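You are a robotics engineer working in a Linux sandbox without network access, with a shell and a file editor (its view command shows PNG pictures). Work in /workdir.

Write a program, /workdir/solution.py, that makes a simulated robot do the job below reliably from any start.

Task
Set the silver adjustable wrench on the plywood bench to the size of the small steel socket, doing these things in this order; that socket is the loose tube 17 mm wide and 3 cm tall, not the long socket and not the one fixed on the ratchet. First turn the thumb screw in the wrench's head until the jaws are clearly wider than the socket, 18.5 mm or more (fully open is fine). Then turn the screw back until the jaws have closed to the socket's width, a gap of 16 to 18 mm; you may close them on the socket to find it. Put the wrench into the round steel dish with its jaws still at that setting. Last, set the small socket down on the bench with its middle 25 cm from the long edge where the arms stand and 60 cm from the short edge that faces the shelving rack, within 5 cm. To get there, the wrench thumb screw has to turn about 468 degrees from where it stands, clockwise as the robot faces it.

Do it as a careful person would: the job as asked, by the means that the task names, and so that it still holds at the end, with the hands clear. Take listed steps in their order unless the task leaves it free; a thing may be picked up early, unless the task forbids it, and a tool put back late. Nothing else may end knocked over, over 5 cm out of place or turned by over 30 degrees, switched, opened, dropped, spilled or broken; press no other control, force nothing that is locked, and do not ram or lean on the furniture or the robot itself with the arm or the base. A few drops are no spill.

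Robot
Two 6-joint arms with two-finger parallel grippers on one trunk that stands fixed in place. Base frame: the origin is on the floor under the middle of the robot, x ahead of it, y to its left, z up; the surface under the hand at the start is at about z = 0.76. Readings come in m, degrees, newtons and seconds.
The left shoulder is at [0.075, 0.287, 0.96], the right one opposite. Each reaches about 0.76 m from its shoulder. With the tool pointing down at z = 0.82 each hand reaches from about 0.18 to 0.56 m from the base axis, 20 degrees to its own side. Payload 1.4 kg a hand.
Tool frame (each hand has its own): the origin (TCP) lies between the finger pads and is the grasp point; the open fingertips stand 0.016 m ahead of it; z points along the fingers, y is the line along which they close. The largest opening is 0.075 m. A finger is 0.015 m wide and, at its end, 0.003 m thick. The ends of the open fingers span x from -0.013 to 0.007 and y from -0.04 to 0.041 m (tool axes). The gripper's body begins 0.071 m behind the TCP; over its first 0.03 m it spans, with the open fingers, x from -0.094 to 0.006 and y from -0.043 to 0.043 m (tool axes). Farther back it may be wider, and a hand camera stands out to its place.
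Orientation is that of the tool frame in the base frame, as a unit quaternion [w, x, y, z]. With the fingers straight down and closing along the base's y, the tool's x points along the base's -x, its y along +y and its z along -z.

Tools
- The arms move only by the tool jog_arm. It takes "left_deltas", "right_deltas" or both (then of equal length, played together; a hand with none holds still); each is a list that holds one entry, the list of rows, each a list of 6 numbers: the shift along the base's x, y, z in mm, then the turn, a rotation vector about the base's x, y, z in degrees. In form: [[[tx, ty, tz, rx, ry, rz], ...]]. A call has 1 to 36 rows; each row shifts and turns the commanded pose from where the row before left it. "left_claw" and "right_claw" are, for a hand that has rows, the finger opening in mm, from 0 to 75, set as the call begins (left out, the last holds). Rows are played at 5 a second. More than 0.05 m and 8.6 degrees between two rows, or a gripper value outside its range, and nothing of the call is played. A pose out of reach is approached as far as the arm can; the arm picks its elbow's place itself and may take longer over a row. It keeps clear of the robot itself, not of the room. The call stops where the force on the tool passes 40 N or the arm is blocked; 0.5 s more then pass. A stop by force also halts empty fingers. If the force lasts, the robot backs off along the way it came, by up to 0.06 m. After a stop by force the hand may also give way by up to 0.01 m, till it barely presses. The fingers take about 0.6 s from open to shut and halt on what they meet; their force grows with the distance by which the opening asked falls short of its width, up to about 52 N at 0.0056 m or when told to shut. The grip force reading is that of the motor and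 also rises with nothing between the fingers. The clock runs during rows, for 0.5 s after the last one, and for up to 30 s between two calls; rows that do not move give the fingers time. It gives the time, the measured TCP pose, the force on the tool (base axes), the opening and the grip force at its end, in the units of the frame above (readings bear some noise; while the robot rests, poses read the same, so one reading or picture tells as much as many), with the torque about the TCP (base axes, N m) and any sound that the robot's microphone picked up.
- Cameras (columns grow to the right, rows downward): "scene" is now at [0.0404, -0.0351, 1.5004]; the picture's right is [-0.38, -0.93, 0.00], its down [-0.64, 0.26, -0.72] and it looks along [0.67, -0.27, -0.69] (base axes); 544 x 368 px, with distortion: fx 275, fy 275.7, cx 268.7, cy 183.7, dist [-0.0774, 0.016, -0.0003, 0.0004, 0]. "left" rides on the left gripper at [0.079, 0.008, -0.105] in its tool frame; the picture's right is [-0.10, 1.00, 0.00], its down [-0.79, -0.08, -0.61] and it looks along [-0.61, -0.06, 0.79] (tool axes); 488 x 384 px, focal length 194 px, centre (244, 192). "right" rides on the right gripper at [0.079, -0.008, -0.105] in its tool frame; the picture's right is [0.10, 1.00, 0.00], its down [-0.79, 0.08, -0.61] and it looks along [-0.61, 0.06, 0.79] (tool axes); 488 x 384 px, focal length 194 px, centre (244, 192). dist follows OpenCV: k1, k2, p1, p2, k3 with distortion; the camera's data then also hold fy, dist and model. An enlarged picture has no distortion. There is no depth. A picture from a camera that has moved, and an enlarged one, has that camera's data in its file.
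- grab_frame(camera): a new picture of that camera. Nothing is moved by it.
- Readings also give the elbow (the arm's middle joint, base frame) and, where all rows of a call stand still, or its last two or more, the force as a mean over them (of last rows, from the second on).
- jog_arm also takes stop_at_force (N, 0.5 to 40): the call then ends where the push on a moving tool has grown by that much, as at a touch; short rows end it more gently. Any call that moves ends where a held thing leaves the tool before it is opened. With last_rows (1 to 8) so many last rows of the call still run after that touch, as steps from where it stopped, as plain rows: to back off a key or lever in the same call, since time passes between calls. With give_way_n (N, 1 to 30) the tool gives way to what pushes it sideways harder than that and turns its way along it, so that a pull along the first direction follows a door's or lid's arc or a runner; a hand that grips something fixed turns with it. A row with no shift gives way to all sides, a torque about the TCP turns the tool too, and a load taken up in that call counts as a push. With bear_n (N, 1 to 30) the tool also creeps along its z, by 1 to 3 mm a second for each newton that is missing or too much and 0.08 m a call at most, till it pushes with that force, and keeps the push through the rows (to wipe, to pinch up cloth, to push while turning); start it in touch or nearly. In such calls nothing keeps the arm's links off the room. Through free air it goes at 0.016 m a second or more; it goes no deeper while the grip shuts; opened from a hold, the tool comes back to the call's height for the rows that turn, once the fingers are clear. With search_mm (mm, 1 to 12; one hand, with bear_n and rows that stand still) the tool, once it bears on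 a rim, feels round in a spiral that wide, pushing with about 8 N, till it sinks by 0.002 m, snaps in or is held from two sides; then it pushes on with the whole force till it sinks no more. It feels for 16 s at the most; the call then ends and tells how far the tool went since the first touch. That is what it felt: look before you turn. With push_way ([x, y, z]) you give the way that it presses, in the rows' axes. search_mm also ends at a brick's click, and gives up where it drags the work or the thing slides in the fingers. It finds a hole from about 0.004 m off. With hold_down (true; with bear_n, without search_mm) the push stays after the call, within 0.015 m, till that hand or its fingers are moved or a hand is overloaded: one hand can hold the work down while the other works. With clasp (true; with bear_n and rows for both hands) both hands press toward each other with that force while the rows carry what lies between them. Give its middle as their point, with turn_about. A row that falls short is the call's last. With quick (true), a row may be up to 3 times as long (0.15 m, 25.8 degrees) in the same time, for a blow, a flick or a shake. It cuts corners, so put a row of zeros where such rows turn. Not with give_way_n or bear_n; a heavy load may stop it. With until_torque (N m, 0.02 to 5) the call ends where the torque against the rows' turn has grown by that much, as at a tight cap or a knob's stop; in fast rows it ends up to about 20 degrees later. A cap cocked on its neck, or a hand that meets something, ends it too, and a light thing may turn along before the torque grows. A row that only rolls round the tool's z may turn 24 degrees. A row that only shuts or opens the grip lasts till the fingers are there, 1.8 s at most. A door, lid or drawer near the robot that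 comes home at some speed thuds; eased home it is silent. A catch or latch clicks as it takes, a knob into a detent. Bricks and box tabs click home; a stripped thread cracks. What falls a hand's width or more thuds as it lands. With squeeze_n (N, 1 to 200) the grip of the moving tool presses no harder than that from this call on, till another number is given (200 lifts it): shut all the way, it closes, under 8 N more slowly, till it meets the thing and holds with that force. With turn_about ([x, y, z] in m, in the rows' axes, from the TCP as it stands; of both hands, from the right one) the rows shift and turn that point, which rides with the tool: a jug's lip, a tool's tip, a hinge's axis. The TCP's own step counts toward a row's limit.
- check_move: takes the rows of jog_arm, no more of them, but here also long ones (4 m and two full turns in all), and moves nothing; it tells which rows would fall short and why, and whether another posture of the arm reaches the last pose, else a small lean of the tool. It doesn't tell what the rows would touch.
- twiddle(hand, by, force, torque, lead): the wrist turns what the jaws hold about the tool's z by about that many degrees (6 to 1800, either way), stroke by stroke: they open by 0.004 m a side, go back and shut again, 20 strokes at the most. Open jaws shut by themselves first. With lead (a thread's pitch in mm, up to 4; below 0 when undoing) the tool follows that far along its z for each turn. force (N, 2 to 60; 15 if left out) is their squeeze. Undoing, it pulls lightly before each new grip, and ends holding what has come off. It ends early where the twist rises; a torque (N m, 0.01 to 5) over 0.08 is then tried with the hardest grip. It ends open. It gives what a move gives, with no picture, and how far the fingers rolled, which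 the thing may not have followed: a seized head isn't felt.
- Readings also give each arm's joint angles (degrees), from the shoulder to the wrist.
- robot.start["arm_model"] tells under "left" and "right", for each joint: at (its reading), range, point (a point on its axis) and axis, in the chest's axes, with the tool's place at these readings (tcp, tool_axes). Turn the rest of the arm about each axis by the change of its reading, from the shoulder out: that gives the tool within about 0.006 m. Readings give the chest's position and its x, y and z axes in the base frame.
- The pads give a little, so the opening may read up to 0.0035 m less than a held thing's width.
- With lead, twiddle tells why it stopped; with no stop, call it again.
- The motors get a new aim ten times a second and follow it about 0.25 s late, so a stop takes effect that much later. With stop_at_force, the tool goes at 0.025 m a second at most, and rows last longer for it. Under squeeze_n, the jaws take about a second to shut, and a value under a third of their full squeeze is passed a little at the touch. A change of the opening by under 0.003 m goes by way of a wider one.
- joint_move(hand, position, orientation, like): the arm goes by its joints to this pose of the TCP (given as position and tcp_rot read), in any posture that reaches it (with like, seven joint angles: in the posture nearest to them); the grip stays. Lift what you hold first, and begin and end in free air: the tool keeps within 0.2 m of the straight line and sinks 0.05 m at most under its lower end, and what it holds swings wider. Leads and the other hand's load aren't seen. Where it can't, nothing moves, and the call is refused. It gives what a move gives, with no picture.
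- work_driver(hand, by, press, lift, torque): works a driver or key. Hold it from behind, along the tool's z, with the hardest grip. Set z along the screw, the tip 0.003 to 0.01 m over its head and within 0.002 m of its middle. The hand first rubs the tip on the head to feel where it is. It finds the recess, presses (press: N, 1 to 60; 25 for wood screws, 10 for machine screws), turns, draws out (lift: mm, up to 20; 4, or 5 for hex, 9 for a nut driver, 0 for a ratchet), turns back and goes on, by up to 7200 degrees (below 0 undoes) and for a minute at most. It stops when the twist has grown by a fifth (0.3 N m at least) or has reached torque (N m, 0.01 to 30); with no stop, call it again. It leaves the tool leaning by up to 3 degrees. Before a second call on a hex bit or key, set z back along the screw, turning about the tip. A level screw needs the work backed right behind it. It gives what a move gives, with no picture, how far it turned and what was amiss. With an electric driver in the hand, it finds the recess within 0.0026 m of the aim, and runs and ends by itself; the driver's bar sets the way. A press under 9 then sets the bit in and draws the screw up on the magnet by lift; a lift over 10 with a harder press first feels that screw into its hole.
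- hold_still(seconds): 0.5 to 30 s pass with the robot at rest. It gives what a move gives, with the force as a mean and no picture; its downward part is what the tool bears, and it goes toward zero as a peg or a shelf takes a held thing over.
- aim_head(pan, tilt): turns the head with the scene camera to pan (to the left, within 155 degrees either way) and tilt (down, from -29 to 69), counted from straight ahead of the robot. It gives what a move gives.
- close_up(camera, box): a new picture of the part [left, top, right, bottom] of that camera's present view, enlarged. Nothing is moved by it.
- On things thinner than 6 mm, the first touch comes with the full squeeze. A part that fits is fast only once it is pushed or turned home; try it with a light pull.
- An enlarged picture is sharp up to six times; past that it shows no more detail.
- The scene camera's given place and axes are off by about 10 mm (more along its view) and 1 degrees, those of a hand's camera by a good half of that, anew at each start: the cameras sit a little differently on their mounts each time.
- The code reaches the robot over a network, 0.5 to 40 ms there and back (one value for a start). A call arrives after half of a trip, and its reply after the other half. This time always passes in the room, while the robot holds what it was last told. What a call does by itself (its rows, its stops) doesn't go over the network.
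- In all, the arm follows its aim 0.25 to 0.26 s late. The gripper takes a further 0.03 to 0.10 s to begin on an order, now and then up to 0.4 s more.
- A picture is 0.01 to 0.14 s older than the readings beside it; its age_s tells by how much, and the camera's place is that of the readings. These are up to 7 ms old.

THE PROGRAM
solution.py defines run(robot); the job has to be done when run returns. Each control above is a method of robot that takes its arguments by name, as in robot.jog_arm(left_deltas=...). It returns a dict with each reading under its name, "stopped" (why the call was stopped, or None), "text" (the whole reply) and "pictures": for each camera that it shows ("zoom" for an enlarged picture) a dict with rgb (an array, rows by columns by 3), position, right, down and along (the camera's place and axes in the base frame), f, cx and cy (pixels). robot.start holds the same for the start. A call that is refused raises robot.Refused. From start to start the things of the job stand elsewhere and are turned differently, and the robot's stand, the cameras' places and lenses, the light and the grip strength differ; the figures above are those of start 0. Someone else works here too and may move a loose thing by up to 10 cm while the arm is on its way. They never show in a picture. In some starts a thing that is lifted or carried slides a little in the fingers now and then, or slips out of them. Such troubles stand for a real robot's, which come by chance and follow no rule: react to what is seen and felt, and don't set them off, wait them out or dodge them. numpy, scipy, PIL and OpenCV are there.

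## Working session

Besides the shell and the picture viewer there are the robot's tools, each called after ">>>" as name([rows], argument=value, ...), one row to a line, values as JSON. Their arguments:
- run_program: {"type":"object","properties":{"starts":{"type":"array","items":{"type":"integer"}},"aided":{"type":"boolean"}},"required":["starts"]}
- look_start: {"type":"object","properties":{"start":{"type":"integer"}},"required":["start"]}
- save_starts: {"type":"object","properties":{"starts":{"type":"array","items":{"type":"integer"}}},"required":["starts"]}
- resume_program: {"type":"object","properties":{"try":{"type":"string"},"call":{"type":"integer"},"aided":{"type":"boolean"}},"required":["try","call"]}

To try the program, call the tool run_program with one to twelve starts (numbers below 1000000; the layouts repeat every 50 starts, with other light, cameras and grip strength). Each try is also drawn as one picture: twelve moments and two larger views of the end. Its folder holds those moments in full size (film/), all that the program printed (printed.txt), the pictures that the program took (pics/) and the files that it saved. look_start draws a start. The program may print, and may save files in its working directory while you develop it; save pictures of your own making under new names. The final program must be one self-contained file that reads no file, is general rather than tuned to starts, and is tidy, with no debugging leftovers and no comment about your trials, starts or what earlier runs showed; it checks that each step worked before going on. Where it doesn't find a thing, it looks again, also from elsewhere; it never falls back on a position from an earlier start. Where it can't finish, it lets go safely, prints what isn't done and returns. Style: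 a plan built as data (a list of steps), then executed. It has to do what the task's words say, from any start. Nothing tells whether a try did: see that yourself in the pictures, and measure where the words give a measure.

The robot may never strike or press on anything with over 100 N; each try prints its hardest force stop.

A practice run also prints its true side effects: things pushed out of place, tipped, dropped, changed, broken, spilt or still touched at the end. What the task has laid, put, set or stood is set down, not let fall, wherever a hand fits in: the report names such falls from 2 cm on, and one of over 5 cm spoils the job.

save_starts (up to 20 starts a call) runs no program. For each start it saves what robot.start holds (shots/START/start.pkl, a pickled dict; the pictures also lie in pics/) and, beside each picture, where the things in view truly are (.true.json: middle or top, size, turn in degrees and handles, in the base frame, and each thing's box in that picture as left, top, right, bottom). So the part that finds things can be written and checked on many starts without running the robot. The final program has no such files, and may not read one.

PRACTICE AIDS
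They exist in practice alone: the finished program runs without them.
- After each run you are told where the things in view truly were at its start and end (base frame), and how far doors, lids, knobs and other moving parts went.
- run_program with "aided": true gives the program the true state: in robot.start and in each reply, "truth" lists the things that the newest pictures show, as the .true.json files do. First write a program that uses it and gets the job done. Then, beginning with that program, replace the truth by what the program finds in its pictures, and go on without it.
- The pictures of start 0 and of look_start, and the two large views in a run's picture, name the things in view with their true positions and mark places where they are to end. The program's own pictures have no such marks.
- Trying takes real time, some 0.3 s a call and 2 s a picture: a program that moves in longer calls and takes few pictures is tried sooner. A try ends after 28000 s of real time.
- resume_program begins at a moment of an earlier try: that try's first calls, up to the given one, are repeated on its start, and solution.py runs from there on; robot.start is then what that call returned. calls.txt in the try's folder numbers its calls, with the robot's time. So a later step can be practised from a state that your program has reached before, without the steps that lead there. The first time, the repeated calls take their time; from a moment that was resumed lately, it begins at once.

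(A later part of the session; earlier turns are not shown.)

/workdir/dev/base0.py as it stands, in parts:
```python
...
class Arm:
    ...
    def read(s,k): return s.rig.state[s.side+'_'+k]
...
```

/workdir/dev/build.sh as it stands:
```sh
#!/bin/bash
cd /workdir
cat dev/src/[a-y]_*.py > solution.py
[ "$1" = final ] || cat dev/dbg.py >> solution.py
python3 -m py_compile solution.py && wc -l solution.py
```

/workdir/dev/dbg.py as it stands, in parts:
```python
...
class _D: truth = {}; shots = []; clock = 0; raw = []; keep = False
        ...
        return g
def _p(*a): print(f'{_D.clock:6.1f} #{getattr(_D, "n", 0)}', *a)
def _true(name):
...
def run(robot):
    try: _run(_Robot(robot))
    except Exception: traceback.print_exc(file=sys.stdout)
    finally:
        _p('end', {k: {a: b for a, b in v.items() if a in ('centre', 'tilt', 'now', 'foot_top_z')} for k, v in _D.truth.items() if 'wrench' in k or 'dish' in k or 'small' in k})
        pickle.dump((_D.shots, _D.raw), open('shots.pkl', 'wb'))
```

```bash
cd /workdir; cut -c1-420 runs/012_start8/printed.txt; ls runs/012_start8; cat dev/sh.py
```

```text
   2.5 #2 fingers to 0.045 0.0451 at [258.6  89.4 993.3] aim [-0.1 -0.1  0.1]
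   2.5 #3 fingers left True [-6.2 -7.7 -8.7]
   5.1 #5 fingers to 0.045 0.0451 at [ 327.5 -219.8  993.9] aim [-0.1  0.2  0. ]
   5.1 #6 fingers right True [-1.5 -4.8  3.1]
  15.5 #13 scan dish 0.68 0.99 [ 391.  -254.1  760.4] err [-3.  -0.1  0.4] 
  15.5 #13 scan wrench 1.00 1.00 [414.3 -56.3 760.9] err [-1.4  0.4  0.9] yaw -0.3 gap 15.45 true 15.65
  15.5 #13 scan socket 1.00 1.00 [476.7 -37.1 759.9] err [-2.3 -0.1 -0.1] 
  15.5 #13 leg wrench right [394.5 -32.3 776. ] p0 y125 -> [379.3 -40.6 776. ] p0 y101 last
  25.9 #16 look wrench 1.00 0.90 [415.3 -39.3 764.8] err [-0.4 17.5  4.8] yaw 3.0 gap 15.02 true 15.65
  27.4 #18 look wrench 1.00 0.95 [413.6 -39.  761.6] err [-2.  17.8  1.6] yaw 3.3 gap 14.98 true 15.65
  34.4 #26 fingers to 0.0 0.0145 at [398.1 -10.9 778.7] aim [ -6.8  -6.3 -16.5]
  34.4 #26 leg wrench right [395.5 -15.3 776. ] p0 y125 -> [332.5 -33.1 776. ] p0 y106 last
  43.0 #36 touch 26.1>27.3 22.1>24.9 18.1>19.8 14.1>18.8 10.1>18.5 6.1>17.9 [-0.4, -1.5, 6.0]
  44.7 #37 fingers to 0.04 0.0401 at [323.2 -34.4 778.5] aim [  6.4   0.5 -12.4]
  56.0 #42 scan dish 1.00 1.00 [ 390.9 -236.9  761.3] err [-3.1 17.1  1.3] 
  56.0 #42 scan wrench 1.00 0.97 [347.3 -58.6 760.5] err [ 0.2 17.4  0.5] yaw 1.5 gap 15.67 true 15.65
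  56.0 #42 scan socket 1.00 1.00 [477.6 -20.4 759.9] err [-1.4 16.6 -0.1] 
  61.8 #44 look wrench 1.00 0.98 [347.6 -62.4 758.9] err [ 0.5 13.6 -1.1] yaw 3.4 gap 15.84 true 15.65
  63.9 #47 look wrench 1.00 1.00 [347.5 -65.1 758.4] err [ 0.4 10.8 -1.6] yaw 3.1 gap 15.88 true 15.65
  65.4 #50 inspect wrench 0.62 1.00 [347.3 -65.5 758.5] err [ 0.2 10.5 -1.5] yaw 3.3 gap 15.68 true 15.65
  71.8 #56   stroke -1 se[ 4.4 -0.3 -1.1]>[ 1.8  1.2 -4.2] st[ 5.  -0.2 12.8]>[ 1.8  1.5 -2. ] st[ 5.  -7.5 12.8]>[ 2.  -0.9 -2.2] st[  5.1 -11.4  12.8]>[ 2.2 -1.7 -2. ] st[  5.1 -14.5  12.8]>[ 1.9 -5.1 -1.6] st[ 4.4 -0.3 -1.1]>[ 2.1 -1.8 -3. ] mount [-1.4 -4.5  3.1]
  71.8 #57 inspect wrench 0.59 0.99 [346.1 -64.3 759. ] err [-2.6 12.5 -1. ] yaw 2.7 gap 16.18 true 16.18
  79.4 #64   stroke -1 se[ 3.   2.3 -4. ]>[ 3.3  0.3 -3.3] se[ 0.5  2.9 -6.7]>[ 0.9  1.2 -7. ] st[ 1.5  3.  12.9]>[-2.7  2.  -1.6] st[ 1.6 -4.7 12.9]>[-2.6 -0.7 -1.5] st[ 1.6 -8.8 12.9]>[-2.4 -1.5 -1.5] st[  1.6 -12.1  13. ]>[-2.5 -2.5 -1.5] st[ 0.5  2.9 -6.7]>[ 2.1  2.6 -4.2] mount [-1.5 -4.5  3.1]
  79.4 #65 inspect wrench 0.62 0.99 [346.7 -66.8 758.9] err [-2.1 12.  -1.1] yaw 2.6 gap 16.37 true 16.37
  88.0 #74   stroke -1 se[ 0.5  0.8 -6.8]>[ 0.6  2.9 -4.4] se[ 2.  -1.7 -6.8]>[ 3.4  1.  -3.3] se[ 0.6 -2.2 -9.5]>[ 4.4  0.1 -4.5] se[-1.8 -1.8 -9.5]>[ 2.7  0.2 -5.5] st[-0.7 -1.5 13.1]>[-3.4  0.  -1.5] st[-0.6 -7.3 13.1]>[-3.2 -0.9 -1.3] st[ -0.6 -11.2  13.1]>[-3.1 -1.5 -1.4] st[ -0.6 -14.5  13.1]>[-2.5 -7.9 -1.2] st[-1.8 -1.8 -9.5]>[ 1.7 -1.7 -6.4] mount [-1.4 -4.4  3.1]
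  88.0 #75 inspect wrench 0.62 0.99 [347.9 -68.8 759.1] err [-1.9 12.  -0.9] yaw 3.0 gap 16.95 true 17.00
  94.4 #81   stroke -1 se[ 0.4  0.6 -9.3]>[ 1.5  0.6 -7.2] se[ 2.8  0.6 -9.3]>[ 4.8  1.1 -6.5] st[ 3.9  0.8 12.8]>[ 1.1  2.  -1.6] st[ 4.1 -7.  12.8]>[ 1.5 -0.6 -1.4] st[  4.1 -11.2  12.8]>[ 1.6 -3.9 -1.5] st[ 2.8  0.6 -9.3]>[ 7.   0.8 -5.9] mount [-1.4 -4.4  3.1]
  94.4 #82 inspect wrench 0.60 0.99 [347.7 -69.6 759.6] err [-2.1 11.1 -0.4] yaw 2.8 gap 17.31 true 17.39
 101.4 #89   stroke -1 se[-0.5  0.2 -8.8]>[ 3.   1.3 -7.4] se[-0.5 -0.6 -8.8]>[ 2.9  0.8 -7.3] st[ 0.5 -0.4 13. ]>[-3.4 -0.3 -0.9] st[ 0.6 -5.9 13. ]>[-3.3 -1.8 -0.9] st[ 0.6 -8.9 13. ]>[-3.3 -2.6 -0.8] st[  0.6 -11.1  13.1]>[-3.3 -3.5 -0.9] st[-0.5 -0.6 -8.8]>[ 3.6 -1.3 -4.9] mount [-1.4 -4.4  3.1]
 101.4 #90 inspect wrench 0.62 0.98 [348.3 -70.7 758.9] err [-1.5 11.1 -1.1] yaw 2.6 gap 17.73 true 17.75
 109.1 #97   stroke -1 se[ 0.7  1.9 -9.5]>[ 2.7  1.5 -5.8] se[ 2.8  1.9 -9.5]>[ 4.1  1.5 -7.1] st[ 3.9  2.2 12.8]>[-1.3  2.4 -1.8] st[ 4.  -6.  12.9]>[-1.  -0.8 -1.6] st[  4.  -10.   12.9]>[-0.9 -2.  -1.3] st[  4.  -12.8  12.9]>[-0.6 -6.8 -1.5] st[ 2.8  1.9 -9.5]>[ 4.9  1.9 -5.6] mount [-1.4 -4.4  3.1]
 109.1 #98 inspect wrench 0.61 0.99 [348.1 -72.1 759. ] err [-1.  11.9 -1. ] yaw 3.5 gap 18.25 true 18.33
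 116.7 #105   stroke -1 se[ 1.7  0.6 -9.3]>[ 3.8  2.1 -5.4] se[ 1.7 -0.8 -9.3]>[ 4.2  0.9 -5.6] st[ 2.9 -0.6 12.9]>[-3.8  1.3 -1.4] st[ 2.9 -7.7 12.9]>[-3.4 -0.2 -1.3] st[  3.  -12.3  13. ]>[-3.3 -1.1 -1.2] st[  3. -16.  13.]>[-3.1 -7.8 -0.9] st[ 1.7 -0.8 -9.3]>[ 4.4 -1.9 -4.8] mount [-1.4 -4.4  3.1]
 116.7 #106 inspect wrench 0.64 0.98 [349.8 -78.2 758.8] err [-1.3 11.7 -1.2] yaw 3.2 gap 18.85 true 19.05
 123.6 #113   stroke -1 se[ 3.6  1.7 -9.4]>[ 6.   2.6 -7.4] se[ 3.6 -0.3 -9.4]>[ 6.5  2.  -7.3] se[ 3.6 -1.8 -9.4]>[ 6.5  0.3 -7. ] st[ 4.8 -1.4 12.8]>[ 1.4  0.7 -1.8] st[ 4.8 -7.9 12.8]>[ 1.7 -2.  -1.5] st[  4.8 -10.8  12.9]>[ 2.  -6.2 -1. ] st[ 3.6 -1.8 -9.4]>[ 6.7 -1.3 -4.8] mount [-1.4 -4.4  3.1]
 123.6 #114 inspect wrench 0.61 0.98 [349.  -79.5 759. ] err [-1.1 11.5 -1. ] yaw 2.9 gap 19.46 true 19.68
 129.8 #120   stroke -1 se[ 2.3  0.1 -9.2]>[ 5.   0.1 -4.5] st[ 3.4  0.5 12.8]>[-0.9  0.4 -1.5] st[ 3.4 -5.7 12.9]>[-0.5 -2.  -1.3] st[ 3.4 -8.5 13. ]>[-0.5 -2.9 -1.3] st[  3.4 -10.4  13. ]>[-0.5 -3.3 -1.4] st[ 2.3  0.1 -9.2]>[ 5.7 -0.6 -5.3] mount [-1.5 -4.4  3.1]
 129.8 #121 inspect wrench 0.60 0.96 [349.  -79.2 758.6] err [-2.1 11.8 -1.4] yaw 2.8 gap 19.57 true 19.78
 136.9 #127   stroke -1 se[ 2.5  1.2 -9.5]>[ 5.8  0.3 -5.4] st[ 3.7  1.8 14.8]>[-0.4  0.4 -1.5] st[ 3.7 -4.5 14.9]>[-0.4 -0.9 -1.7] st[ 3.7 -8.4 15. ]>[-0.  -1.7 -1.6] st[  3.6 -11.5  15.1]>[-0.  -2.2 -1.5] st[ 2.5  1.2 -9.5]>[ 5.5  1.  -6. ] mount [-1.5 -4.4  3.1]
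 136.9 #128 inspect wrench 0.61 0.96 [349.8 -79.7 758.4] err [-1.3 11.2 -1.6] yaw 2.8 gap 19.63 true 19.87
 144.9 #136   stroke -1 se[ 2.6  0.8 -9.8]>[ 5.6  1.3 -6.3] se[ 2.6  0.  -9.8]>[ 5.6  1.3 -6.3] se[ 2.6 -0.7 -9.8]>[ 5.8  1.1 -6.3] st[ 4.  -0.1 16.8]>[ 1.4  0.9 -1.8] st[ 4.  -6.7 16.9]>[ 1.6 -2.2 -1.4] st[ 4.  -9.3 17. ]>[ 1.7 -2.9 -1.4] st[  4.  -11.3  17. ]>[ 1.6 -3.4 -1.7] st[ 2.6 -0.7 -9.8]>[ 5.  -0.5 -6.2] mount [-1.4 -4.4  3.1]
 144.9 #137 inspect wrench 0.60 0.98 [350.2 -80.3 758.5] err [-0.9 11.6 -1.5] yaw 2.8 gap 20.12 true 20.36
 144.9 #138 inspect wrench 0.60 0.97 [350.1 -80.4 758.7] err [-1.  11.5 -1.3] yaw 3.0 gap 20.11 true 20.36
 152.6 #145   stroke 1 se[-0.8 -1.4 -9.5]>[ 1.4 -0.4 -7.7] se[-0.8 -2.  -9.5]>[ 1.3 -0.8 -7.9] st[ 0.4 -1.6 13. ]>[-3.7 -0.5 -1.5] st[ 0.5  5.4 12.9]>[-4.1  1.4 -1.7] st[ 0.5  9.5 12.8]>[-4.1  2.6 -1.7] st[ 0.5 12.4 12.8]>[-4.4  6.9 -0.5] st[-0.8 -2.  -9.5]>[ 3.6 -1.5 -4.1] mount [-1.4 -4.4  3.1]
 152.6 #146 inspect wrench 0.61 0.96 [350.5 -81.8 758.2] err [-0.6 10.1 -1.8] yaw 2.7 gap 19.68 true 19.86
 159.6 #152   stroke 1 se[ -1.4  -1.8 -10. ]>[ 2.9 -1.1 -5.3] st[-0.1 -1.4 13.1]>[-2.6 -3.4 -1.7] st[-0.   8.5 12.9]>[-3.2 -0.3 -2. ] st[ 0.  14.3 12.8]>[-3.5  2.3 -1.8] st[ 0.1 17.6 12.7]>[-3.5  4.7 -1.9] st[ -1.4  -1.8 -10. ]>[ 3.3 -2.1 -5.1] mount [-1.4 -4.4  3.1]
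 159.6 #153 inspect wrench 0.58 0.97 [345.5 -77.9 758.6] err [-0.6  9.  -1.4] yaw 2.8 gap 19.87 true 19.98
 165.7 #159   stroke 1 se[-0.4  0.2 -9.5]>[ 1.  -2.8 -6.4] se[ 2.9  2.9 -9.5]>[ 5.1  0.  -7.2] st[ 3.9  3.3 12.8]>[ 2.2  1.2 -2. ] st[ 3.9  8.6 12.7]>[ 1.9  2.  -2.4] st[ 3.9 12.2 12.7]>[ 2.2  4.9 -2.1] st[ 2.9  2.9 -9.5]>[ 4.6  3.5 -6.5] mount [-1.5 -4.5  3.1]
 165.7 #160 inspect wrench 0.60 0.98 [345.7 -76.8 758.3] err [-0.4 10.1 -1.7] yaw 2.9 gap 19.31 true 19.47
 174.9 #169   stroke 1 se[ 1.7 -1.7 -9.8]>[ 2.6 -2.  -8.1] se[ 1.7 -0.9 -7.7]>[ 2.1 -2.  -8. ] se[ 3.  -0.1 -5.8]>[ 0.9 -1.3 -6.9] se[ 5.4 -0.1 -5.8]>[ 5.3 -1.5 -5. ] st[ 6.4  0.2 12.7]>[ 3.6 -2.2 -2.2] st[ 6.5  8.9 12.6]>[ 3.6 -0.1 -2. ] st[ 6.5 14.5 12.5]>[ 3.1  1.6 -2.2] st[ 6.5 18.4 12.4]>[ 2.8  2.9 -2.1] st[ 5.4 -0.1 -5.8]>[ 6.2  0.7 -3.7] mount [-1.4 -4.5  3.1]
 174.9 #170 inspect wrench 0.57 0.97 [341.5 -75.1 759. ] err [-0.3  9.7 -1. ] yaw 2.8 gap 19.46 true 19.66
 185.7 #182   stroke 1 se[ 1.7 -1.5 -8. ]>[ 6.7 -2.3 -3.5] se[ -2.6   0.1 -10.5]>[-0.2 -1.8 -9.3] se[ 0.   1.1 -7.2]>[-1.6 -1.3 -8.4] se[ 4.   1.7 -4.8]>[ 5.3 -0.9 -3. ] se[ 1.1  1.7 -7.8]>[ 5.3 -1.4 -4.4] se[-1.7  2.3 -7.8]>[ 1.6  0.4 -5.9] se[-1.7  1.1 -7.8]>[ 1.  -0.3 -6.5] st[-0.7  1.4 13. ]>[-2.5 -0.5 -1.3] st[-0.8  8.4 13. ]>[-2.7  2.8 -1.4] st[-0.8 11.2 12.9]>[-3.   3.4 -1.5] st[-0.8 13.3 12.9]>[-2.9  4.9 -1.5
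 185.7 #183 inspect wrench 0.60 0.96 [341.3 -74.6 758.6] err [-0.4 10.2 -1.4] yaw 2.8 gap 19.11 true 19.22
 191.6 #188   stroke 1 st[-0.5  0.9 13. ]>[-1.6 -0.5 -1.7] st[-0.6  7.9 13. ]>[-2.   1.7 -1.7] st[-0.7 11.7 12.9]>[-2.   2.7 -1.9] st[-0.7 14.5 12.9]>[-2.2  8.7 -0.7] st[-1.6  0.6 -8.3]>[ 3.1 -1.  -4.2] mount [-1.4 -4.4  3.1]
 191.6 #189 inspect wrench 0.60 0.98 [340.9 -74.8 758.5] err [-0.8 10.  -1.5] yaw 2.7 gap 18.52 true 18.59
 197.3 #194   stroke 1 st[-1.   0.9 13.1]>[-0.7 -0.4 -1.6] st[-1.   7.8 13. ]>[-1.   1.7 -2.1] st[-1.1 11.6 13. ]>[-1.   3.6 -1.9] st[-1.1 13.5 13. ]>[-1.1  7.  -1.7] st[-2.1  0.7 -8.3]>[ 2.7 -1.2 -4.5] mount [-1.4 -4.4  3.1]
 197.3 #195 inspect wrench 0.60 0.98 [341.  -74.5 758.9] err [-0.8 10.3 -1.1] yaw 2.7 gap 17.85 true 17.89
 202.1 #199   stroke 1 st[-0.7  0.7 13. ]>[-1.7 -1.4 -1.5] st[-0.8  8.5 13. ]>[-1.8  1.6 -1.5] st[-0.8 12.4 13. ]>[-2.   4.5 -1.7] st[-1.7  0.4 -7.9]>[ 3.2 -0.8 -4.4] mount [-1.4 -4.4  3.1]
 202.1 #200 inspect wrench 0.60 0.98 [341.  -74.4 758.6] err [-0.8 10.4 -1.4] yaw 2.7 gap 17.33 true 17.36
 207.6 #205   stroke 1 st[-0.7  0.6 13. ]>[-2.1 -0.6 -1.9] st[-0.7  7.6 13. ]>[-2.4  2.8 -1.9] st[-0.7 10.3 13. ]>[-2.5  3.5 -1.8] st[-0.8 12.3 12.9]>[-2.5  3.9 -1.8] st[-1.7  0.3 -8.3]>[ 2.  -0.8 -4.3] mount [-1.4 -4.4  3.1]
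 207.6 #206 inspect wrench 0.60 0.99 [340.9 -74.4 759.2] err [-0.9 10.4 -0.8] yaw 2.8 gap 17.13 true 17.15
 214.3 #209 scan dish 1.00 1.00 [ 391.2 -240.8  761.3] err [-2.8 13.2  1.3] 
 214.3 #209 scan wrench 1.00 0.97 [341.5 -70.6 760.4] err [-0.3 14.2  0.4] yaw 0.9 gap 17.22 true 17.15
 214.3 #209 scan socket 1.00 1.00 [477.9 -23.8 759.9] err [-1.1 13.2 -0.1] 
 214.3 #209 leg wrench right [331.1 -41.3 776. ] p0 y105 -> [ 401.2 -240.8  805.8] p16 y0 last
 223.6 #212 look wrench 1.00 0.93 [341.4 -66.8 764.1] err [-0.3 18.   4.1] yaw 3.4 gap 16.06 true 17.15
 225.5 #215 look wrench 1.00 0.90 [339.3 -66.8 759.3] err [-2.4 18.  -0.7] yaw 3.4 gap 16.45 true 17.15
 232.8 #223 fingers to 0.0 0.0149 at [323.3 -39.9 777. ] aim [ -4.3  -0.8 -20.2]
 232.8 #223 leg wrench right [331.1 -37.5 776. ] p0 y105 -> [ 401.1 -237.   805.8] p16 y0 last
 240.9 #226 look_round dish 0.90 0.98 [ 401.3 -252.7  759.8] err [ 7.3  1.3 -0.2] 
 246.7 #233 touch 54.9>57.4 50.9>53.9 46.9>50.0 42.9>48.1 38.9>46.5 34.9>46.1 [-1.9, 0.7, 6.2]
 248.4 #234 fingers to 0.04 0.0407 at [ 412.  -254.9  801.2] aim [-3.1  2.2 -6.3]
 254.8 #238 scan dish 1.00 0.97 [ 391.3 -236.8  761.4] err [-2.7 17.2  1.4] 
 254.8 #238 scan socket 1.00 1.00 [477.6 -20.2 759.9] err [-1.4 16.8 -0.1] 
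 254.8 #238 leg socket left [475.3 -20.2 783.1] p20 y-0 -> [464.9 188.5 783.1] p20 y-0 last
 261.7 #240 look socket 1.00 0.98 [490.5 -45.  754.2] err [11.5 -8.  -5.8] 
 263.8 #243 look socket 1.00 1.00 [489.4 -45.2 755.3] err [10.4 -8.2 -4.7] 
 268.1 #247 fingers to 0.0 0.0133 at [488.8 -45.5 780.4] aim [ -6.2   0.3 -14.7]
 268.1 #247 leg socket left [488.2 -45.  783.1] p20 y-0 -> [477.8 163.7 783.1] p20 y-0 last
 279.1 #258 touch 31.4>36.9 27.4>32.1 23.4>29.7 19.4>25.4 15.4>21.3 11.4>18.7 7.4>18.2 [-0.2, 0.9, 5.0]
 281.2 #259 fingers to 0.04 0.0404 at [478.8 158.1 779.7] aim [ -2.    5.6 -12.3]
 289.0 #263 scan dish 1.00 0.97 [ 404.2 -261.7  761.4] err [10.2 -7.7  1.4] 
 289.0 #263 scan socket 0.65 1.00 [479.5 160.1 760. ] err [14.5 -6.9  0. ] 
Done.
 289.0 #263 end {'wrench thumb screw': {'centre': [0.38, -0.258, 0.785], 'now': 1815.8}, 'adjustable wrench': {'centre': [0.418, -0.259, 0.794], 'tilt': 13, 'foot_top_z': [0.771, 0.818]}, 'steel parts dish': {'centre': [0.394, -0.254, 0.781], 'tilt': 0, 'foot_top_z': [0.76, 0.802]}, 'small 7/16 inch socket': {'centre': [0.465, 0.167, 0.774], 'tilt': 0, 'foot_top_z': [0.76, 0.788]}, 'wrench sliding jaw': {'centre': [0
calls.txt
film
film.png
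pics
printed.txt
shots.pkl
solution.py
import sys,glob,pickle,cv2,re
sys.path.insert(0,'/workdir/dev');from mont import mont
ims=[]
for f in sorted(glob.glob(f'/workdir/runs/{sys.argv[1]}/**/shots.pkl',recursive=True)):
    S=[cv2.imdecode(j,1) for l,j in pickle.load(open(f,'rb'))[0] if re.search(sys.argv[2],l)]
    S=eval('S['+(sys.argv[3] if len(sys.argv)>3 else ':')+']')
    for im in S: cv2.putText(im,f.split('start')[1].split('/')[0],(5,45),0,0.6,(255,0,0),2)
    ims+=[cv2.resize(im,(488,int(im.shape[0]*488/im.shape[1]))) for im in S]
print(len(ims));n=len(ims);cols=3 if n<=6 else 4 if n<=12 else 5 if n<=20 else 6
mont(ims[:30],cols,'/workdir/dev/m.png',min(1,1700/cols/488))
```

View /workdir/runs/012_start8/film.png

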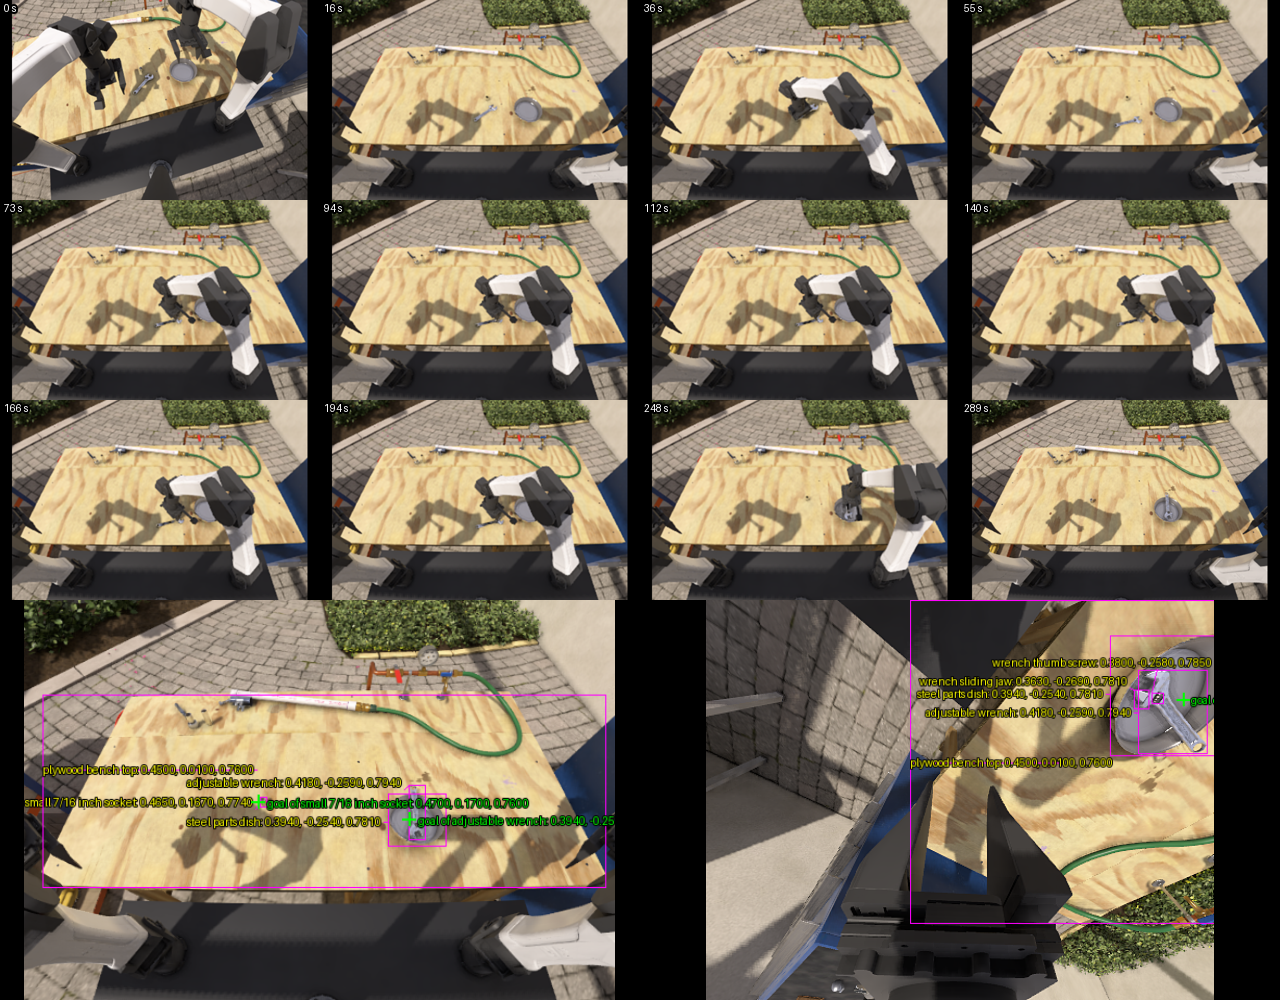

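```bash
cd /workdir; python3 - <<'E'
s=open('dev/dbg.py').read()
s=s.replace("""def _p(*a): print(f'{_D.clock:6.1f} #{getattr(_D, "n", 0)}', *a)""",
"""_LOG = []
def _p(*a): _LOG.append(' '.join([f'{_D.clock:6.1f} #{getattr(_D, "n", 0)}'] + [str(x) for x in a]))
_print = print
def print(*a):
    _p('PRINT', *a); _print(f'{_D.clock:.0f}', *a)""")
s=s.replace("""        pickle.dump((_D.shots""","""        open('log.txt', 'w').write('\\n'.join(_LOG) + '\\n')
        pickle.dump((_D.shots""")
s=s.replace("traceback.print_exc(file=sys.stdout)","print(traceback.format_exc())")
open('dev/dbg.py','w').write(s)
E
dev/build.sh
```

```text
1070 solution.py
```

>>> run_program(starts=[150,151,153,155,159,161,166,171,180,193,199,122], aided=true)

```text
start 150: the program ran to its end; ended at 919 s after 884 calls; force stops 0; side effects: none; picture: runs/013_start150/film.png
truly, at the start (base frame, m): adjustable wrench middle [0.545, 0.012, 0.765], turned -82.0 degrees; steel parts dish middle [0.634, -0.208, 0.781], turned 155.0 degrees; small 7/16 inch socket middle [0.479, -0.196, 0.774], turned -81.0 degrees; plywood bench top top [0.55, 0.01, 0.76], turned -90.0 degrees; wrench sliding jaw middle [0.565, -0.043, 0.766], slid to 0.0157 (shut 0.0, open 0.022)
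truly, at the end (base frame, m): wrench thumb screw middle [0.43, -0.355, 0.765], turned to 946.1 degrees (shut 0.0, open 2276.0); adjustable wrench middle [0.45, -0.321, 0.765], turned -122.0 degrees; steel parts dish middle [0.634, -0.208, 0.781], turned 155.0 degrees; small 7/16 inch socket middle [0.479, -0.196, 0.774], turned -81.0 degrees; plywood bench top top [0.55, 0.01, 0.76], turned -90.0 degrees; wrench sliding jaw middle [0.423, -0.375, 0.766], slid to 0.0089 (shut 0.0, open 0.022)
truly, parts that move: wrench sliding jaw slides from 0 (shut) to 22 (open) mm: 15.7 at the start, 8.9 to 16.1 on the way, 8.9 at the end; wrench thumb screw turns from 0 (shut) to 2276 (open) degrees: 1657.1 at the start, 944.5 to 1700.5 on the way, 946.1 at the end
437 Setback while trying to open the jaws: the screw does not follow the fingertip
840 Setback while trying to open the jaws: the screw does not follow the fingertip
854 Setback while trying to open the jaws: the wrench is not where it was
897 Setback while trying to open the jaws: the wrench is not where it was
906 Setback while trying to open the jaws: the wrench is not where it was
914 Setback while trying to open the jaws: the wrench is not where it was
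919 Not done: open the jaws; close the jaws to the socket's width; put the wrench into the dish; set the socket down at its place; take the hands away

start 151: the program ran to its end; ended at 507 s after 446 calls; force stops 0; side effects: none; picture: runs/013_start151/film.png
truly, at the start (base frame, m): adjustable wrench middle [0.425, 0.044, 0.765], turned -17.0 degrees; steel parts dish middle [0.593, -0.192, 0.781], turned 61.0 degrees; small 7/16 inch socket middle [0.546, -0.075, 0.774], turned 24.0 degrees; plywood bench top top [0.559, 0.078, 0.76], turned -45.0 degrees
truly, at the end (base frame, m): wrench thumb screw middle [0.5, -0.134, 0.765], turned to 782.8 degrees (shut 0.0, open 2276.0); adjustable wrench middle [0.487, -0.098, 0.765], turned -72.0 degrees; steel parts dish middle [0.593, -0.192, 0.781], turned 61.0 degrees; small 7/16 inch socket middle [0.546, -0.075, 0.774], turned 24.0 degrees; plywood bench top top [0.559, 0.078, 0.76], turned -45.0 degrees; short 5/8 inch socket middle [0.484, 0.636, 0.802], turned -45.0 degrees; deep 9/16 inch socket middle [0.53, 0.603, 0.792], turned -33.0 degrees; ratchet wrench middle [0.49, 0.705, 0.771], turned 85.0 degrees
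truly, parts that move: wrench thumb screw turns from 0 (shut) to 2276 (open) degrees: 1657.1 at the start, 782.8 to 1733.9 on the way, 782.8 at the end; wrench sliding jaw slides from 0 (shut) to 22 (open) mm: 15.7 at the start, 7.4 to 16.4 on the way, 7.4 at the end
402 Setback while trying to open the jaws: the wrench's jaws are not in sight
420 Setback while trying to open the jaws: the wrench is not where it was
439 Setback while trying to open the jaws: the wrench is not where it was
458 Setback while trying to open the jaws: the wrench is not where it was
478 Setback while trying to open the jaws: the wrench is not where it was
497 Setback while trying to open the jaws: the wrench is not where it was
507 Not done: open the jaws; close the jaws to the socket's width; put the wrench into the dish; set the socket down at its place; take the hands away

start 153: the program ran to its end; ended at 457 s after 400 calls; force stops 0; side effects: none; picture: runs/013_start153/film.png
truly, at the start (base frame, m): adjustable wrench middle [0.517, 0.086, 0.765], turned -134.0 degrees; steel parts dish middle [0.624, -0.176, 0.781], turned 150.0 degrees; small 7/16 inch socket middle [0.482, -0.144, 0.774], turned -88.0 degrees; plywood bench top top [0.55, 0.06, 0.76], turned -90.0 degrees
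truly, at the end (base frame, m): wrench thumb screw middle [0.506, -0.183, 0.765], turned to 859.1 degrees (shut 0.0, open 2276.0); adjustable wrench middle [0.497, -0.145, 0.765], turned -78.0 degrees; steel parts dish middle [0.624, -0.176, 0.781], turned 150.0 degrees; small 7/16 inch socket middle [0.531, -0.193, 0.774], turned -53.0 degrees; plywood bench top top [0.55, 0.06, 0.76], turned -90.0 degrees
truly, parts that move: wrench sliding jaw slides from 0 (shut) to 22 (open) mm: 15.7 at the start, 8.1 to 15.8 on the way, 8.1 at the end; wrench thumb screw turns from 0 (shut) to 2276 (open) degrees: 1657.1 at the start, 859.1 to 1672.6 on the way, 859.1 at the end
350 Setback while trying to open the jaws: the wrench's jaws are not in sight
367 Setback while trying to open the jaws: the wrench is not where it was
386 Setback while trying to open the jaws: the wrench is not where it was
406 Setback while trying to open the jaws: the wrench is not where it was
426 Setback while trying to open the jaws: the wrench is not where it was
447 Setback while trying to open the jaws: the wrench is not where it was
457 Not done: open the jaws; close the jaws to the socket's width; put the wrench into the dish; set the socket down at its place; take the hands away

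start 155: the program ran to its end; ended at 24 s after 17 calls; force stops 1, the hardest at 40 N; side effects: none; picture: runs/013_start155/film.png
truly, at the start (base frame, m): adjustable wrench middle [0.622, 0.029, 0.765], turned -72.0 degrees; steel parts dish middle [0.451, -0.19, 0.781], turned -45.0 degrees; small 7/16 inch socket middle [0.51, -0.021, 0.774], turned -61.0 degrees; plywood bench top top [0.55, 0.06, 0.76], turned -90.0 degrees
truly, at the end (base frame, m): adjustable wrench middle [0.622, 0.029, 0.765], turned -72.0 degrees; steel parts dish middle [0.451, -0.19, 0.781], turned -45.0 degrees; small 7/16 inch socket middle [0.51, -0.021, 0.774], turned -61.0 degrees; plywood bench top top [0.55, 0.06, 0.76], turned -90.0 degrees; capped plastic pipe middle [1.003, 0.137, 0.777], turned -10.0 degrees; hose connector release collar middle [0.957, -0.112, 0.777], slid to -0.0 (shut 0.0, open 0.004); hose quick connector middle [0.954, -0.125, 0.777], turned -11.0 degrees
truly, parts that move: wrench thumb screw turns from 0 (shut) to 2276 (open) degrees: 1657.1 at the start, 1657.1 to 1657.1 on the way, 1657.1 at the end; wrench sliding jaw slides from 0 (shut) to 22 (open) mm: 15.7 at the start, 15.7 to 15.7 on the way, 15.7 at the end; hose connector release collar slides from 0 (shut) to 4 (open) mm: -0 at the start, -0 to -0 on the way, -0 at the end
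23 Setback while trying to open the jaws: the wrench is not where it was
24 Traceback (most recent call last):
  File "solution.py", line 958, in run
    step.action(job, *step.arguments)
    ~~~~~~~~~~~^^^^^^^^^^^^^^^^^^^^^^
  File "solution.py", line 862, in set_jaws
    arm = self.lay_out_wrench()
  File "solution.py", line 841, in lay_out_wrench
    self.move("wrench", goals)
    ~~~~~~~~~^^^^^^^^^^^^^^^^^
  File "solution.py", line 800, in move
    self.pick(name, leg)
    ~~~~~~~~~^^^^^^^^^^^
  File "solution.py", line 763, in pick
    pose = self.approach(arm, name, leg.start, leg.hold, OPEN, [{"wrench": 0.022, "socket": 0.034}[name]])
  File "solution.py", line 727, in approach
    seen = self.look(arm, name, pose, 0.03).pose
           ~~~~~~~~~^^^^^^^^^^^^^^^^^^^^^^^
  File "solution.py", line 721, in look
    raise Setback(f"the {name} is not where it was")
<run_path>.Setback: the wrench is not where it was

During handling of the above exception, another exception occurred:

Traceback (most recent call last):
  File "solution.py", line 1065, in run
    try: _run(_Robot(robot))
         ~~~~^^^^^^^^^^^^^^^
  File "solution.py", line 962, in run
    job.let_go()
    ~~~~~~~~~~^^
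  File "solution.py", line 823, in let_go
    arm.park()
    ~~~~~~~~^^
  File "solution.py", line 459, in park
    self.glide(raised(self.aim, max(0, BENCH_Z + 0.095 - self.aim[2, 3])))
    ~~~~~~~~~~^^^^^^^^^^^^^^^^^^^^^^^^^^^^^^^^^^^^^^^^^^^^^^^^^^^^^^^^^^^^
  File "solution.py", line 1042, in _glw
    _gl(s, *t, **k); who = sys._getframe(1).f_code.co_name
    ~~~^^^^^^^^^^^^
  File "solution.py", line 411, in glide
    self.play(poses[1:])
    ~~~~~~~~~^^^^^^^^^^^
  File "solution.py", line 395, in play
    raise Setback(f"the {self.side} arm stopped: {self.reading['stopped']}")
<run_path>.Setback: the left arm stopped: stopped in row 1 (left hand): the force on the tool passed its limit at 40 N (the readings are from after the stop); the commanded pose is now the measured one

start 159: the program ran to its end; ended at 595 s after 566 calls; force stops 0; side effects: none; picture: runs/013_start159/film.png
truly, at the start (base frame, m): adjustable wrench middle [0.586, 0.056, 0.765], turned -85.0 degrees; steel parts dish middle [0.632, -0.227, 0.781], turned -115.0 degrees; small 7/16 inch socket middle [0.383, -0.165, 0.774], turned -73.0 degrees; plywood bench top top [0.55, 0.01, 0.76], turned -90.0 degrees
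truly, at the end (base frame, m): wrench thumb screw middle [0.616, -0.233, 0.785], turned to 1767.9 degrees (shut 0.0, open 2276.0); adjustable wrench middle [0.651, -0.219, 0.794], turned -160.0 degrees; steel parts dish middle [0.632, -0.227, 0.781], turned -115.0 degrees; small 7/16 inch socket middle [0.559, 0.169, 0.774], turned 2.0 degrees; plywood bench top top [0.55, 0.01, 0.76], turned -90.0 degrees
truly, parts that move: wrench thumb screw turns from 0 (shut) to 2276 (open) degrees: 1657.1 at the start, 1606.5 to 2050.5 on the way, 1767.9 at the end; wrench sliding jaw slides from 0 (shut) to 22 (open) mm: 15.7 at the start, 15.2 to 19.4 on the way, 16.7 at the end; hose connector release collar slides from 0 (shut) to 4 (open) mm: -0 at the start, -0 to -0 on the way, -0 at the end; red supply valve lever turns from 0 (shut) to 90 (open) degrees: 0 at the start, 0 to 0 on the way, 0 at the end; blue bleed cock turns from 0 (shut) to 90 (open) degrees: 0 at the start, 0 to 0 on the way, 0 at the end
414 Setback while trying to open the jaws: the screw does not follow the fingertip
595 Done.

start 161: the program ran to its end; ended at 835 s after 959 calls; force stops 0; side effects: none; picture: runs/013_start161/film.png
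truly, at the start (base frame, m): adjustable wrench middle [0.459, 0.155, 0.765], turned -126.0 degrees; steel parts dish middle [0.425, -0.161, 0.781], turned 44.0 degrees; small 7/16 inch socket middle [0.366, -0.015, 0.774], turned -47.0 degrees; plywood bench top top [0.5, 0.06, 0.76], turned -90.0 degrees; wrench sliding jaw middle [0.436, 0.102, 0.766], slid to 0.0157 (shut 0.0, open 0.022)
truly, at the end (base frame, m): adjustable wrench middle [0.406, 0.486, 0.765], turned -107.0 degrees; steel parts dish middle [0.425, -0.161, 0.781], turned 44.0 degrees; small 7/16 inch socket middle [0.366, -0.015, 0.774], turned -47.0 degrees; plywood bench top top [0.5, 0.06, 0.76], turned -90.0 degrees; wrench sliding jaw middle [0.405, 0.428, 0.766], slid to 0.0198 (shut 0.0, open 0.022)
truly, parts that move: wrench sliding jaw slides from 0 (shut) to 22 (open) mm: 15.7 at the start, 14.5 to 19.8 on the way, 19.8 at the end; wrench thumb screw turns from 0 (shut) to 2276 (open) degrees: 1657.1 at the start, 1538.9 to 2098 on the way, 2091.4 at the end
370 Setback while trying to open the jaws: the screw does not follow the fingertip
767 Setback while trying to close the jaws to the socket's width: the screw does not follow the fingertip
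782 Setback while trying to close the jaws to the socket's width: not found: wrench, socket
794 Setback while trying to close the jaws to the socket's width: not found: wrench, socket
807 Setback while trying to close the jaws to the socket's width: not found: wrench, socket
820 Setback while trying to close the jaws to the socket's width: not found: wrench, socket
832 Setback while trying to close the jaws to the socket's width: not found: wrench, socket
832 Not done: close the jaws to the socket's width; put the wrench into the dish; set the socket down at its place; take the hands away

start 166: the program ran to its end; ended at 467 s after 464 calls; force stops 0; side effects: none; picture: runs/013_start166/film.png
truly, at the start (base frame, m): adjustable wrench middle [0.476, 0.131, 0.765], turned -147.0 degrees; steel parts dish middle [0.565, -0.128, 0.781], turned 93.0 degrees; small 7/16 inch socket middle [0.483, 0.014, 0.774], turned 79.0 degrees; plywood bench top top [0.5, 0.06, 0.76], turned -90.0 degrees; wrench sliding jaw middle [0.435, 0.09, 0.766], slid to 0.0157 (shut 0.0, open 0.022)
truly, at the end (base frame, m): wrench thumb screw middle [0.552, -0.135, 0.785], turned to 1869.2 degrees (shut 0.0, open 2276.0); adjustable wrench middle [0.589, -0.124, 0.794], turned -166.0 degrees; steel parts dish middle [0.565, -0.128, 0.781], turned 93.0 degrees; small 7/16 inch socket middle [0.512, 0.215, 0.774], turned 37.0 degrees; plywood bench top top [0.5, 0.06, 0.76], turned -90.0 degrees
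truly, parts that move: wrench sliding jaw slides from 0 (shut) to 22 (open) mm: 15.7 at the start, 15.6 to 20.3 on the way, 17.7 at the end; wrench thumb screw turns from 0 (shut) to 2276 (open) degrees: 1657.1 at the start, 1652.4 to 2153.8 on the way, 1869.2 at the end; hose connector release collar slides from 0 (shut) to 4 (open) mm: -0 at the start, -0 to -0 on the way, -0 at the end; red supply valve lever turns from 0 (shut) to 90 (open) degrees: 0 at the start, 0 to 0 on the way, 0 at the end
422 Setback while trying to set the socket down at its place: the socket is not where it was
467 Done.

start 171: the program ran to its end; ended at 346 s after 307 calls; force stops 0; side effects: none; picture: runs/013_start171/film.png
truly, at the start (base frame, m): adjustable wrench middle [0.568, 0.062, 0.765], turned -63.0 degrees; steel parts dish middle [0.385, -0.089, 0.781], turned 71.0 degrees; small 7/16 inch socket middle [0.395, 0.075, 0.774], turned -66.0 degrees; plywood bench top top [0.55, 0.06, 0.76], turned -90.0 degrees
truly, at the end (base frame, m): wrench thumb screw middle [0.375, -0.085, 0.786], turned to 1788.4 degrees (shut 0.0, open 2276.0); adjustable wrench middle [0.398, -0.115, 0.795], turned 127.0 degrees; steel parts dish middle [0.385, -0.089, 0.781], turned 71.0 degrees; small 7/16 inch socket middle [0.565, 0.217, 0.774], turned -64.0 degrees; plywood bench top top [0.55, 0.06, 0.76], turned -90.0 degrees
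truly, parts that move: wrench thumb screw turns from 0 (shut) to 2276 (open) degrees: 1657.1 at the start, 1657.1 to 2120.3 on the way, 1788.4 at the end; wrench sliding jaw slides from 0 (shut) to 22 (open) mm: 15.7 at the start, 15.6 to 20 on the way, 16.9 at the end; hose connector release collar slides from 0 (shut) to 4 (open) mm: -0 at the start, -0 to -0 on the way, -0 at the end; pipe repair clamp sprung half turns from 0 (shut) to 60 (open) degrees: 16.4 at the start, 16.4 to 16.4 on the way, 16.4 at the end; ratchet square drive turns from 0 (shut) to 360 (open) degrees: -0 at the start, -0 to -0 on the way, -0 at the end
346 Done.

start 180: the program ran to its end; ended at 452 s after 534 calls; force stops 0; side effects: none; picture: runs/013_start180/film.png
truly, at the start (base frame, m): adjustable wrench middle [0.481, 0.166, 0.765], turned -76.0 degrees; steel parts dish middle [0.422, -0.136, 0.781], turned 163.0 degrees; small 7/16 inch socket middle [0.379, 0.07, 0.774], turned 96.0 degrees; plywood bench top top [0.5, 0.06, 0.76], turned -90.0 degrees; wrench sliding jaw middle [0.506, 0.113, 0.766], slid to 0.0157 (shut 0.0, open 0.022)
truly, at the end (base frame, m): adjustable wrench middle [0.378, 0.475, 0.765], turned -108.0 degrees; steel parts dish middle [0.422, -0.136, 0.781], turned 163.0 degrees; small 7/16 inch socket middle [0.379, 0.07, 0.774], turned 96.0 degrees; plywood bench top top [0.5, 0.06, 0.76], turned -90.0 degrees
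truly, parts that move: wrench sliding jaw slides from 0 (shut) to 22 (open) mm: 15.7 at the start, 15.6 to 20.4 on the way, 17 at the end; wrench thumb screw turns from 0 (shut) to 2276 (open) degrees: 1657.1 at the start, 1657.1 to 2158.4 on the way, 1801.8 at the end
390 Setback while trying to put the wrench into the dish: not found: wrench, socket
402 Setback while trying to put the wrench into the dish: not found: wrench, socket
414 Setback while trying to put the wrench into the dish: not found: wrench, socket
425 Setback while trying to put the wrench into the dish: not found: wrench, socket
437 Setback while trying to put the wrench into the dish: not found: wrench, socket
449 Setback while trying to put the wrench into the dish: not found: wrench, socket
449 Not done: put the wrench into the dish; set the socket down at its place; take the hands away

start 193: the program ran to its end; ended at 776 s after 901 calls; force stops 0; side effects: none; picture: runs/013_start193/film.png
truly, at the start (base frame, m): adjustable wrench middle [0.521, 0.061, 0.765], turned -133.0 degrees; steel parts dish middle [0.353, -0.098, 0.781], turned 82.0 degrees; small 7/16 inch socket middle [0.536, -0.077, 0.774], turned -52.0 degrees; plywood bench top top [0.5, 0.01, 0.76], turned -90.0 degrees; wrench sliding jaw middle [0.491, 0.011, 0.766], slid to 0.0157 (shut 0.0, open 0.022)
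truly, at the end (base frame, m): adjustable wrench middle [0.353, 0.463, 0.765], turned -108.0 degrees; steel parts dish middle [0.353, -0.098, 0.781], turned 82.0 degrees; small 7/16 inch socket middle [0.536, -0.077, 0.774], turned -52.0 degrees; plywood bench top top [0.5, 0.01, 0.76], turned -90.0 degrees
truly, parts that move: wrench sliding jaw slides from 0 (shut) to 22 (open) mm: 15.7 at the start, 14.8 to 15.8 on the way, 14.9 at the end; wrench thumb screw turns from 0 (shut) to 2276 (open) degrees: 1657.1 at the start, 1566.3 to 1672 on the way, 1575.1 at the end; hose connector release collar slides from 0 (shut) to 4 (open) mm: -0 at the start, -0 to -0 on the way, -0 at the end; ratchet square drive turns from 0 (shut) to 360 (open) degrees: -0 at the start, -0 to -0 on the way, -0 at the end
393 Setback while trying to open the jaws: the screw does not follow the fingertip
719 Setback while trying to open the jaws: the screw does not follow the fingertip
733 Setback while trying to open the jaws: not found: wrench, socket
746 Setback while trying to open the jaws: not found: wrench, socket
760 Setback while trying to open the jaws: not found: wrench, socket
773 Setback while trying to open the jaws: not found: wrench, socket
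773 Not done: open the jaws; close the jaws to the socket's width; put the wrench into the dish; set the socket down at its place; take the hands away

start 199: the program ran to its end; ended at 2425 s after 2524 calls; force stops 0; side effects: none; picture: runs/013_start199/film.png
truly, at the start (base frame, m): adjustable wrench middle [0.53, 0.09, 0.765], turned -142.0 degrees; steel parts dish middle [0.5, -0.2, 0.781], turned 106.0 degrees; small 7/16 inch socket middle [0.493, -0.071, 0.774], turned 124.0 degrees; plywood bench top top [0.6, 0.01, 0.76], turned -90.0 degrees; wrench sliding jaw middle [0.492, 0.046, 0.766], slid to 0.0157 (shut 0.0, open 0.022)
truly, at the end (base frame, m): wrench thumb screw middle [0.474, 0.27, 0.765], turned to 1911.9 degrees (shut 0.0, open 2276.0); adjustable wrench middle [0.483, 0.307, 0.765], turned -105.0 degrees; steel parts dish middle [0.5, -0.2, 0.781], turned 106.0 degrees; small 7/16 inch socket middle [0.493, -0.071, 0.774], turned 124.0 degrees; plywood bench top top [0.6, 0.01, 0.76], turned -90.0 degrees; wrench sliding jaw middle [0.482, 0.25, 0.766], slid to 0.0181 (shut 0.0, open 0.022)
truly, parts that move: wrench sliding jaw slides from 0 (shut) to 22 (open) mm: 15.7 at the start, 14.2 to 19 on the way, 18.1 at the end; wrench thumb screw turns from 0 (shut) to 2276 (open) degrees: 1657.1 at the start, 1500.6 to 2011.7 on the way, 1911.9 at the end
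344 Setback while trying to open the jaws: the screw does not follow the fingertip
740 Setback while trying to open the jaws: the screw does not follow the fingertip
1143 Setback while trying to open the jaws: the screw does not follow the fingertip
1572 Setback while trying to open the jaws: the screw does not follow the fingertip
1997 Setback while trying to open the jaws: the screw does not follow the fingertip
2419 Setback while trying to open the jaws: the screw does not follow the fingertip
2425 Not done: open the jaws; close the jaws to the socket's width; put the wrench into the dish; set the socket down at its place; take the hands away

start 122: the program ran to its end; ended at 378 s after 319 calls; force stops 0; side effects: none; picture: runs/013_start122/film.png
truly, at the start (base frame, m): adjustable wrench middle [0.455, 0.079, 0.765], turned -45.0 degrees; steel parts dish middle [0.458, -0.186, 0.781], turned -73.0 degrees; small 7/16 inch socket middle [0.334, -0.119, 0.774], turned 74.0 degrees; plywood bench top top [0.5, 0.06, 0.76], turned -90.0 degrees
truly, at the end (base frame, m): wrench thumb screw middle [0.443, -0.09, 0.765], turned to 1629.1 degrees (shut 0.0, open 2276.0); adjustable wrench middle [0.429, -0.053, 0.765], turned -71.0 degrees; steel parts dish middle [0.458, -0.186, 0.781], turned -73.0 degrees; small 7/16 inch socket middle [0.334, -0.119, 0.774], turned 74.0 degrees; plywood bench top top [0.5, 0.06, 0.76], turned -90.0 degrees
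truly, parts that move: wrench thumb screw turns from 0 (shut) to 2276 (open) degrees: 1657.1 at the start, 1627.1 to 1824.6 on the way, 1629.1 at the end; wrench sliding jaw slides from 0 (shut) to 22 (open) mm: 15.7 at the start, 15.4 to 17.2 on the way, 15.4 at the end
276 Setback while trying to open the jaws: the wrench's jaws are not in sight
293 Setback while trying to open the jaws: the wrench is not where it was
312 Setback while trying to open the jaws: the wrench is not where it was
331 Setback while trying to open the jaws: the wrench is not where it was
350 Setback while trying to open the jaws: the wrench is not where it was
369 Setback while trying to open the jaws: the wrench is not where it was
378 Not done: open the jaws; close the jaws to the socket's width; put the wrench into the dish; set the socket down at its place; take the hands away
```

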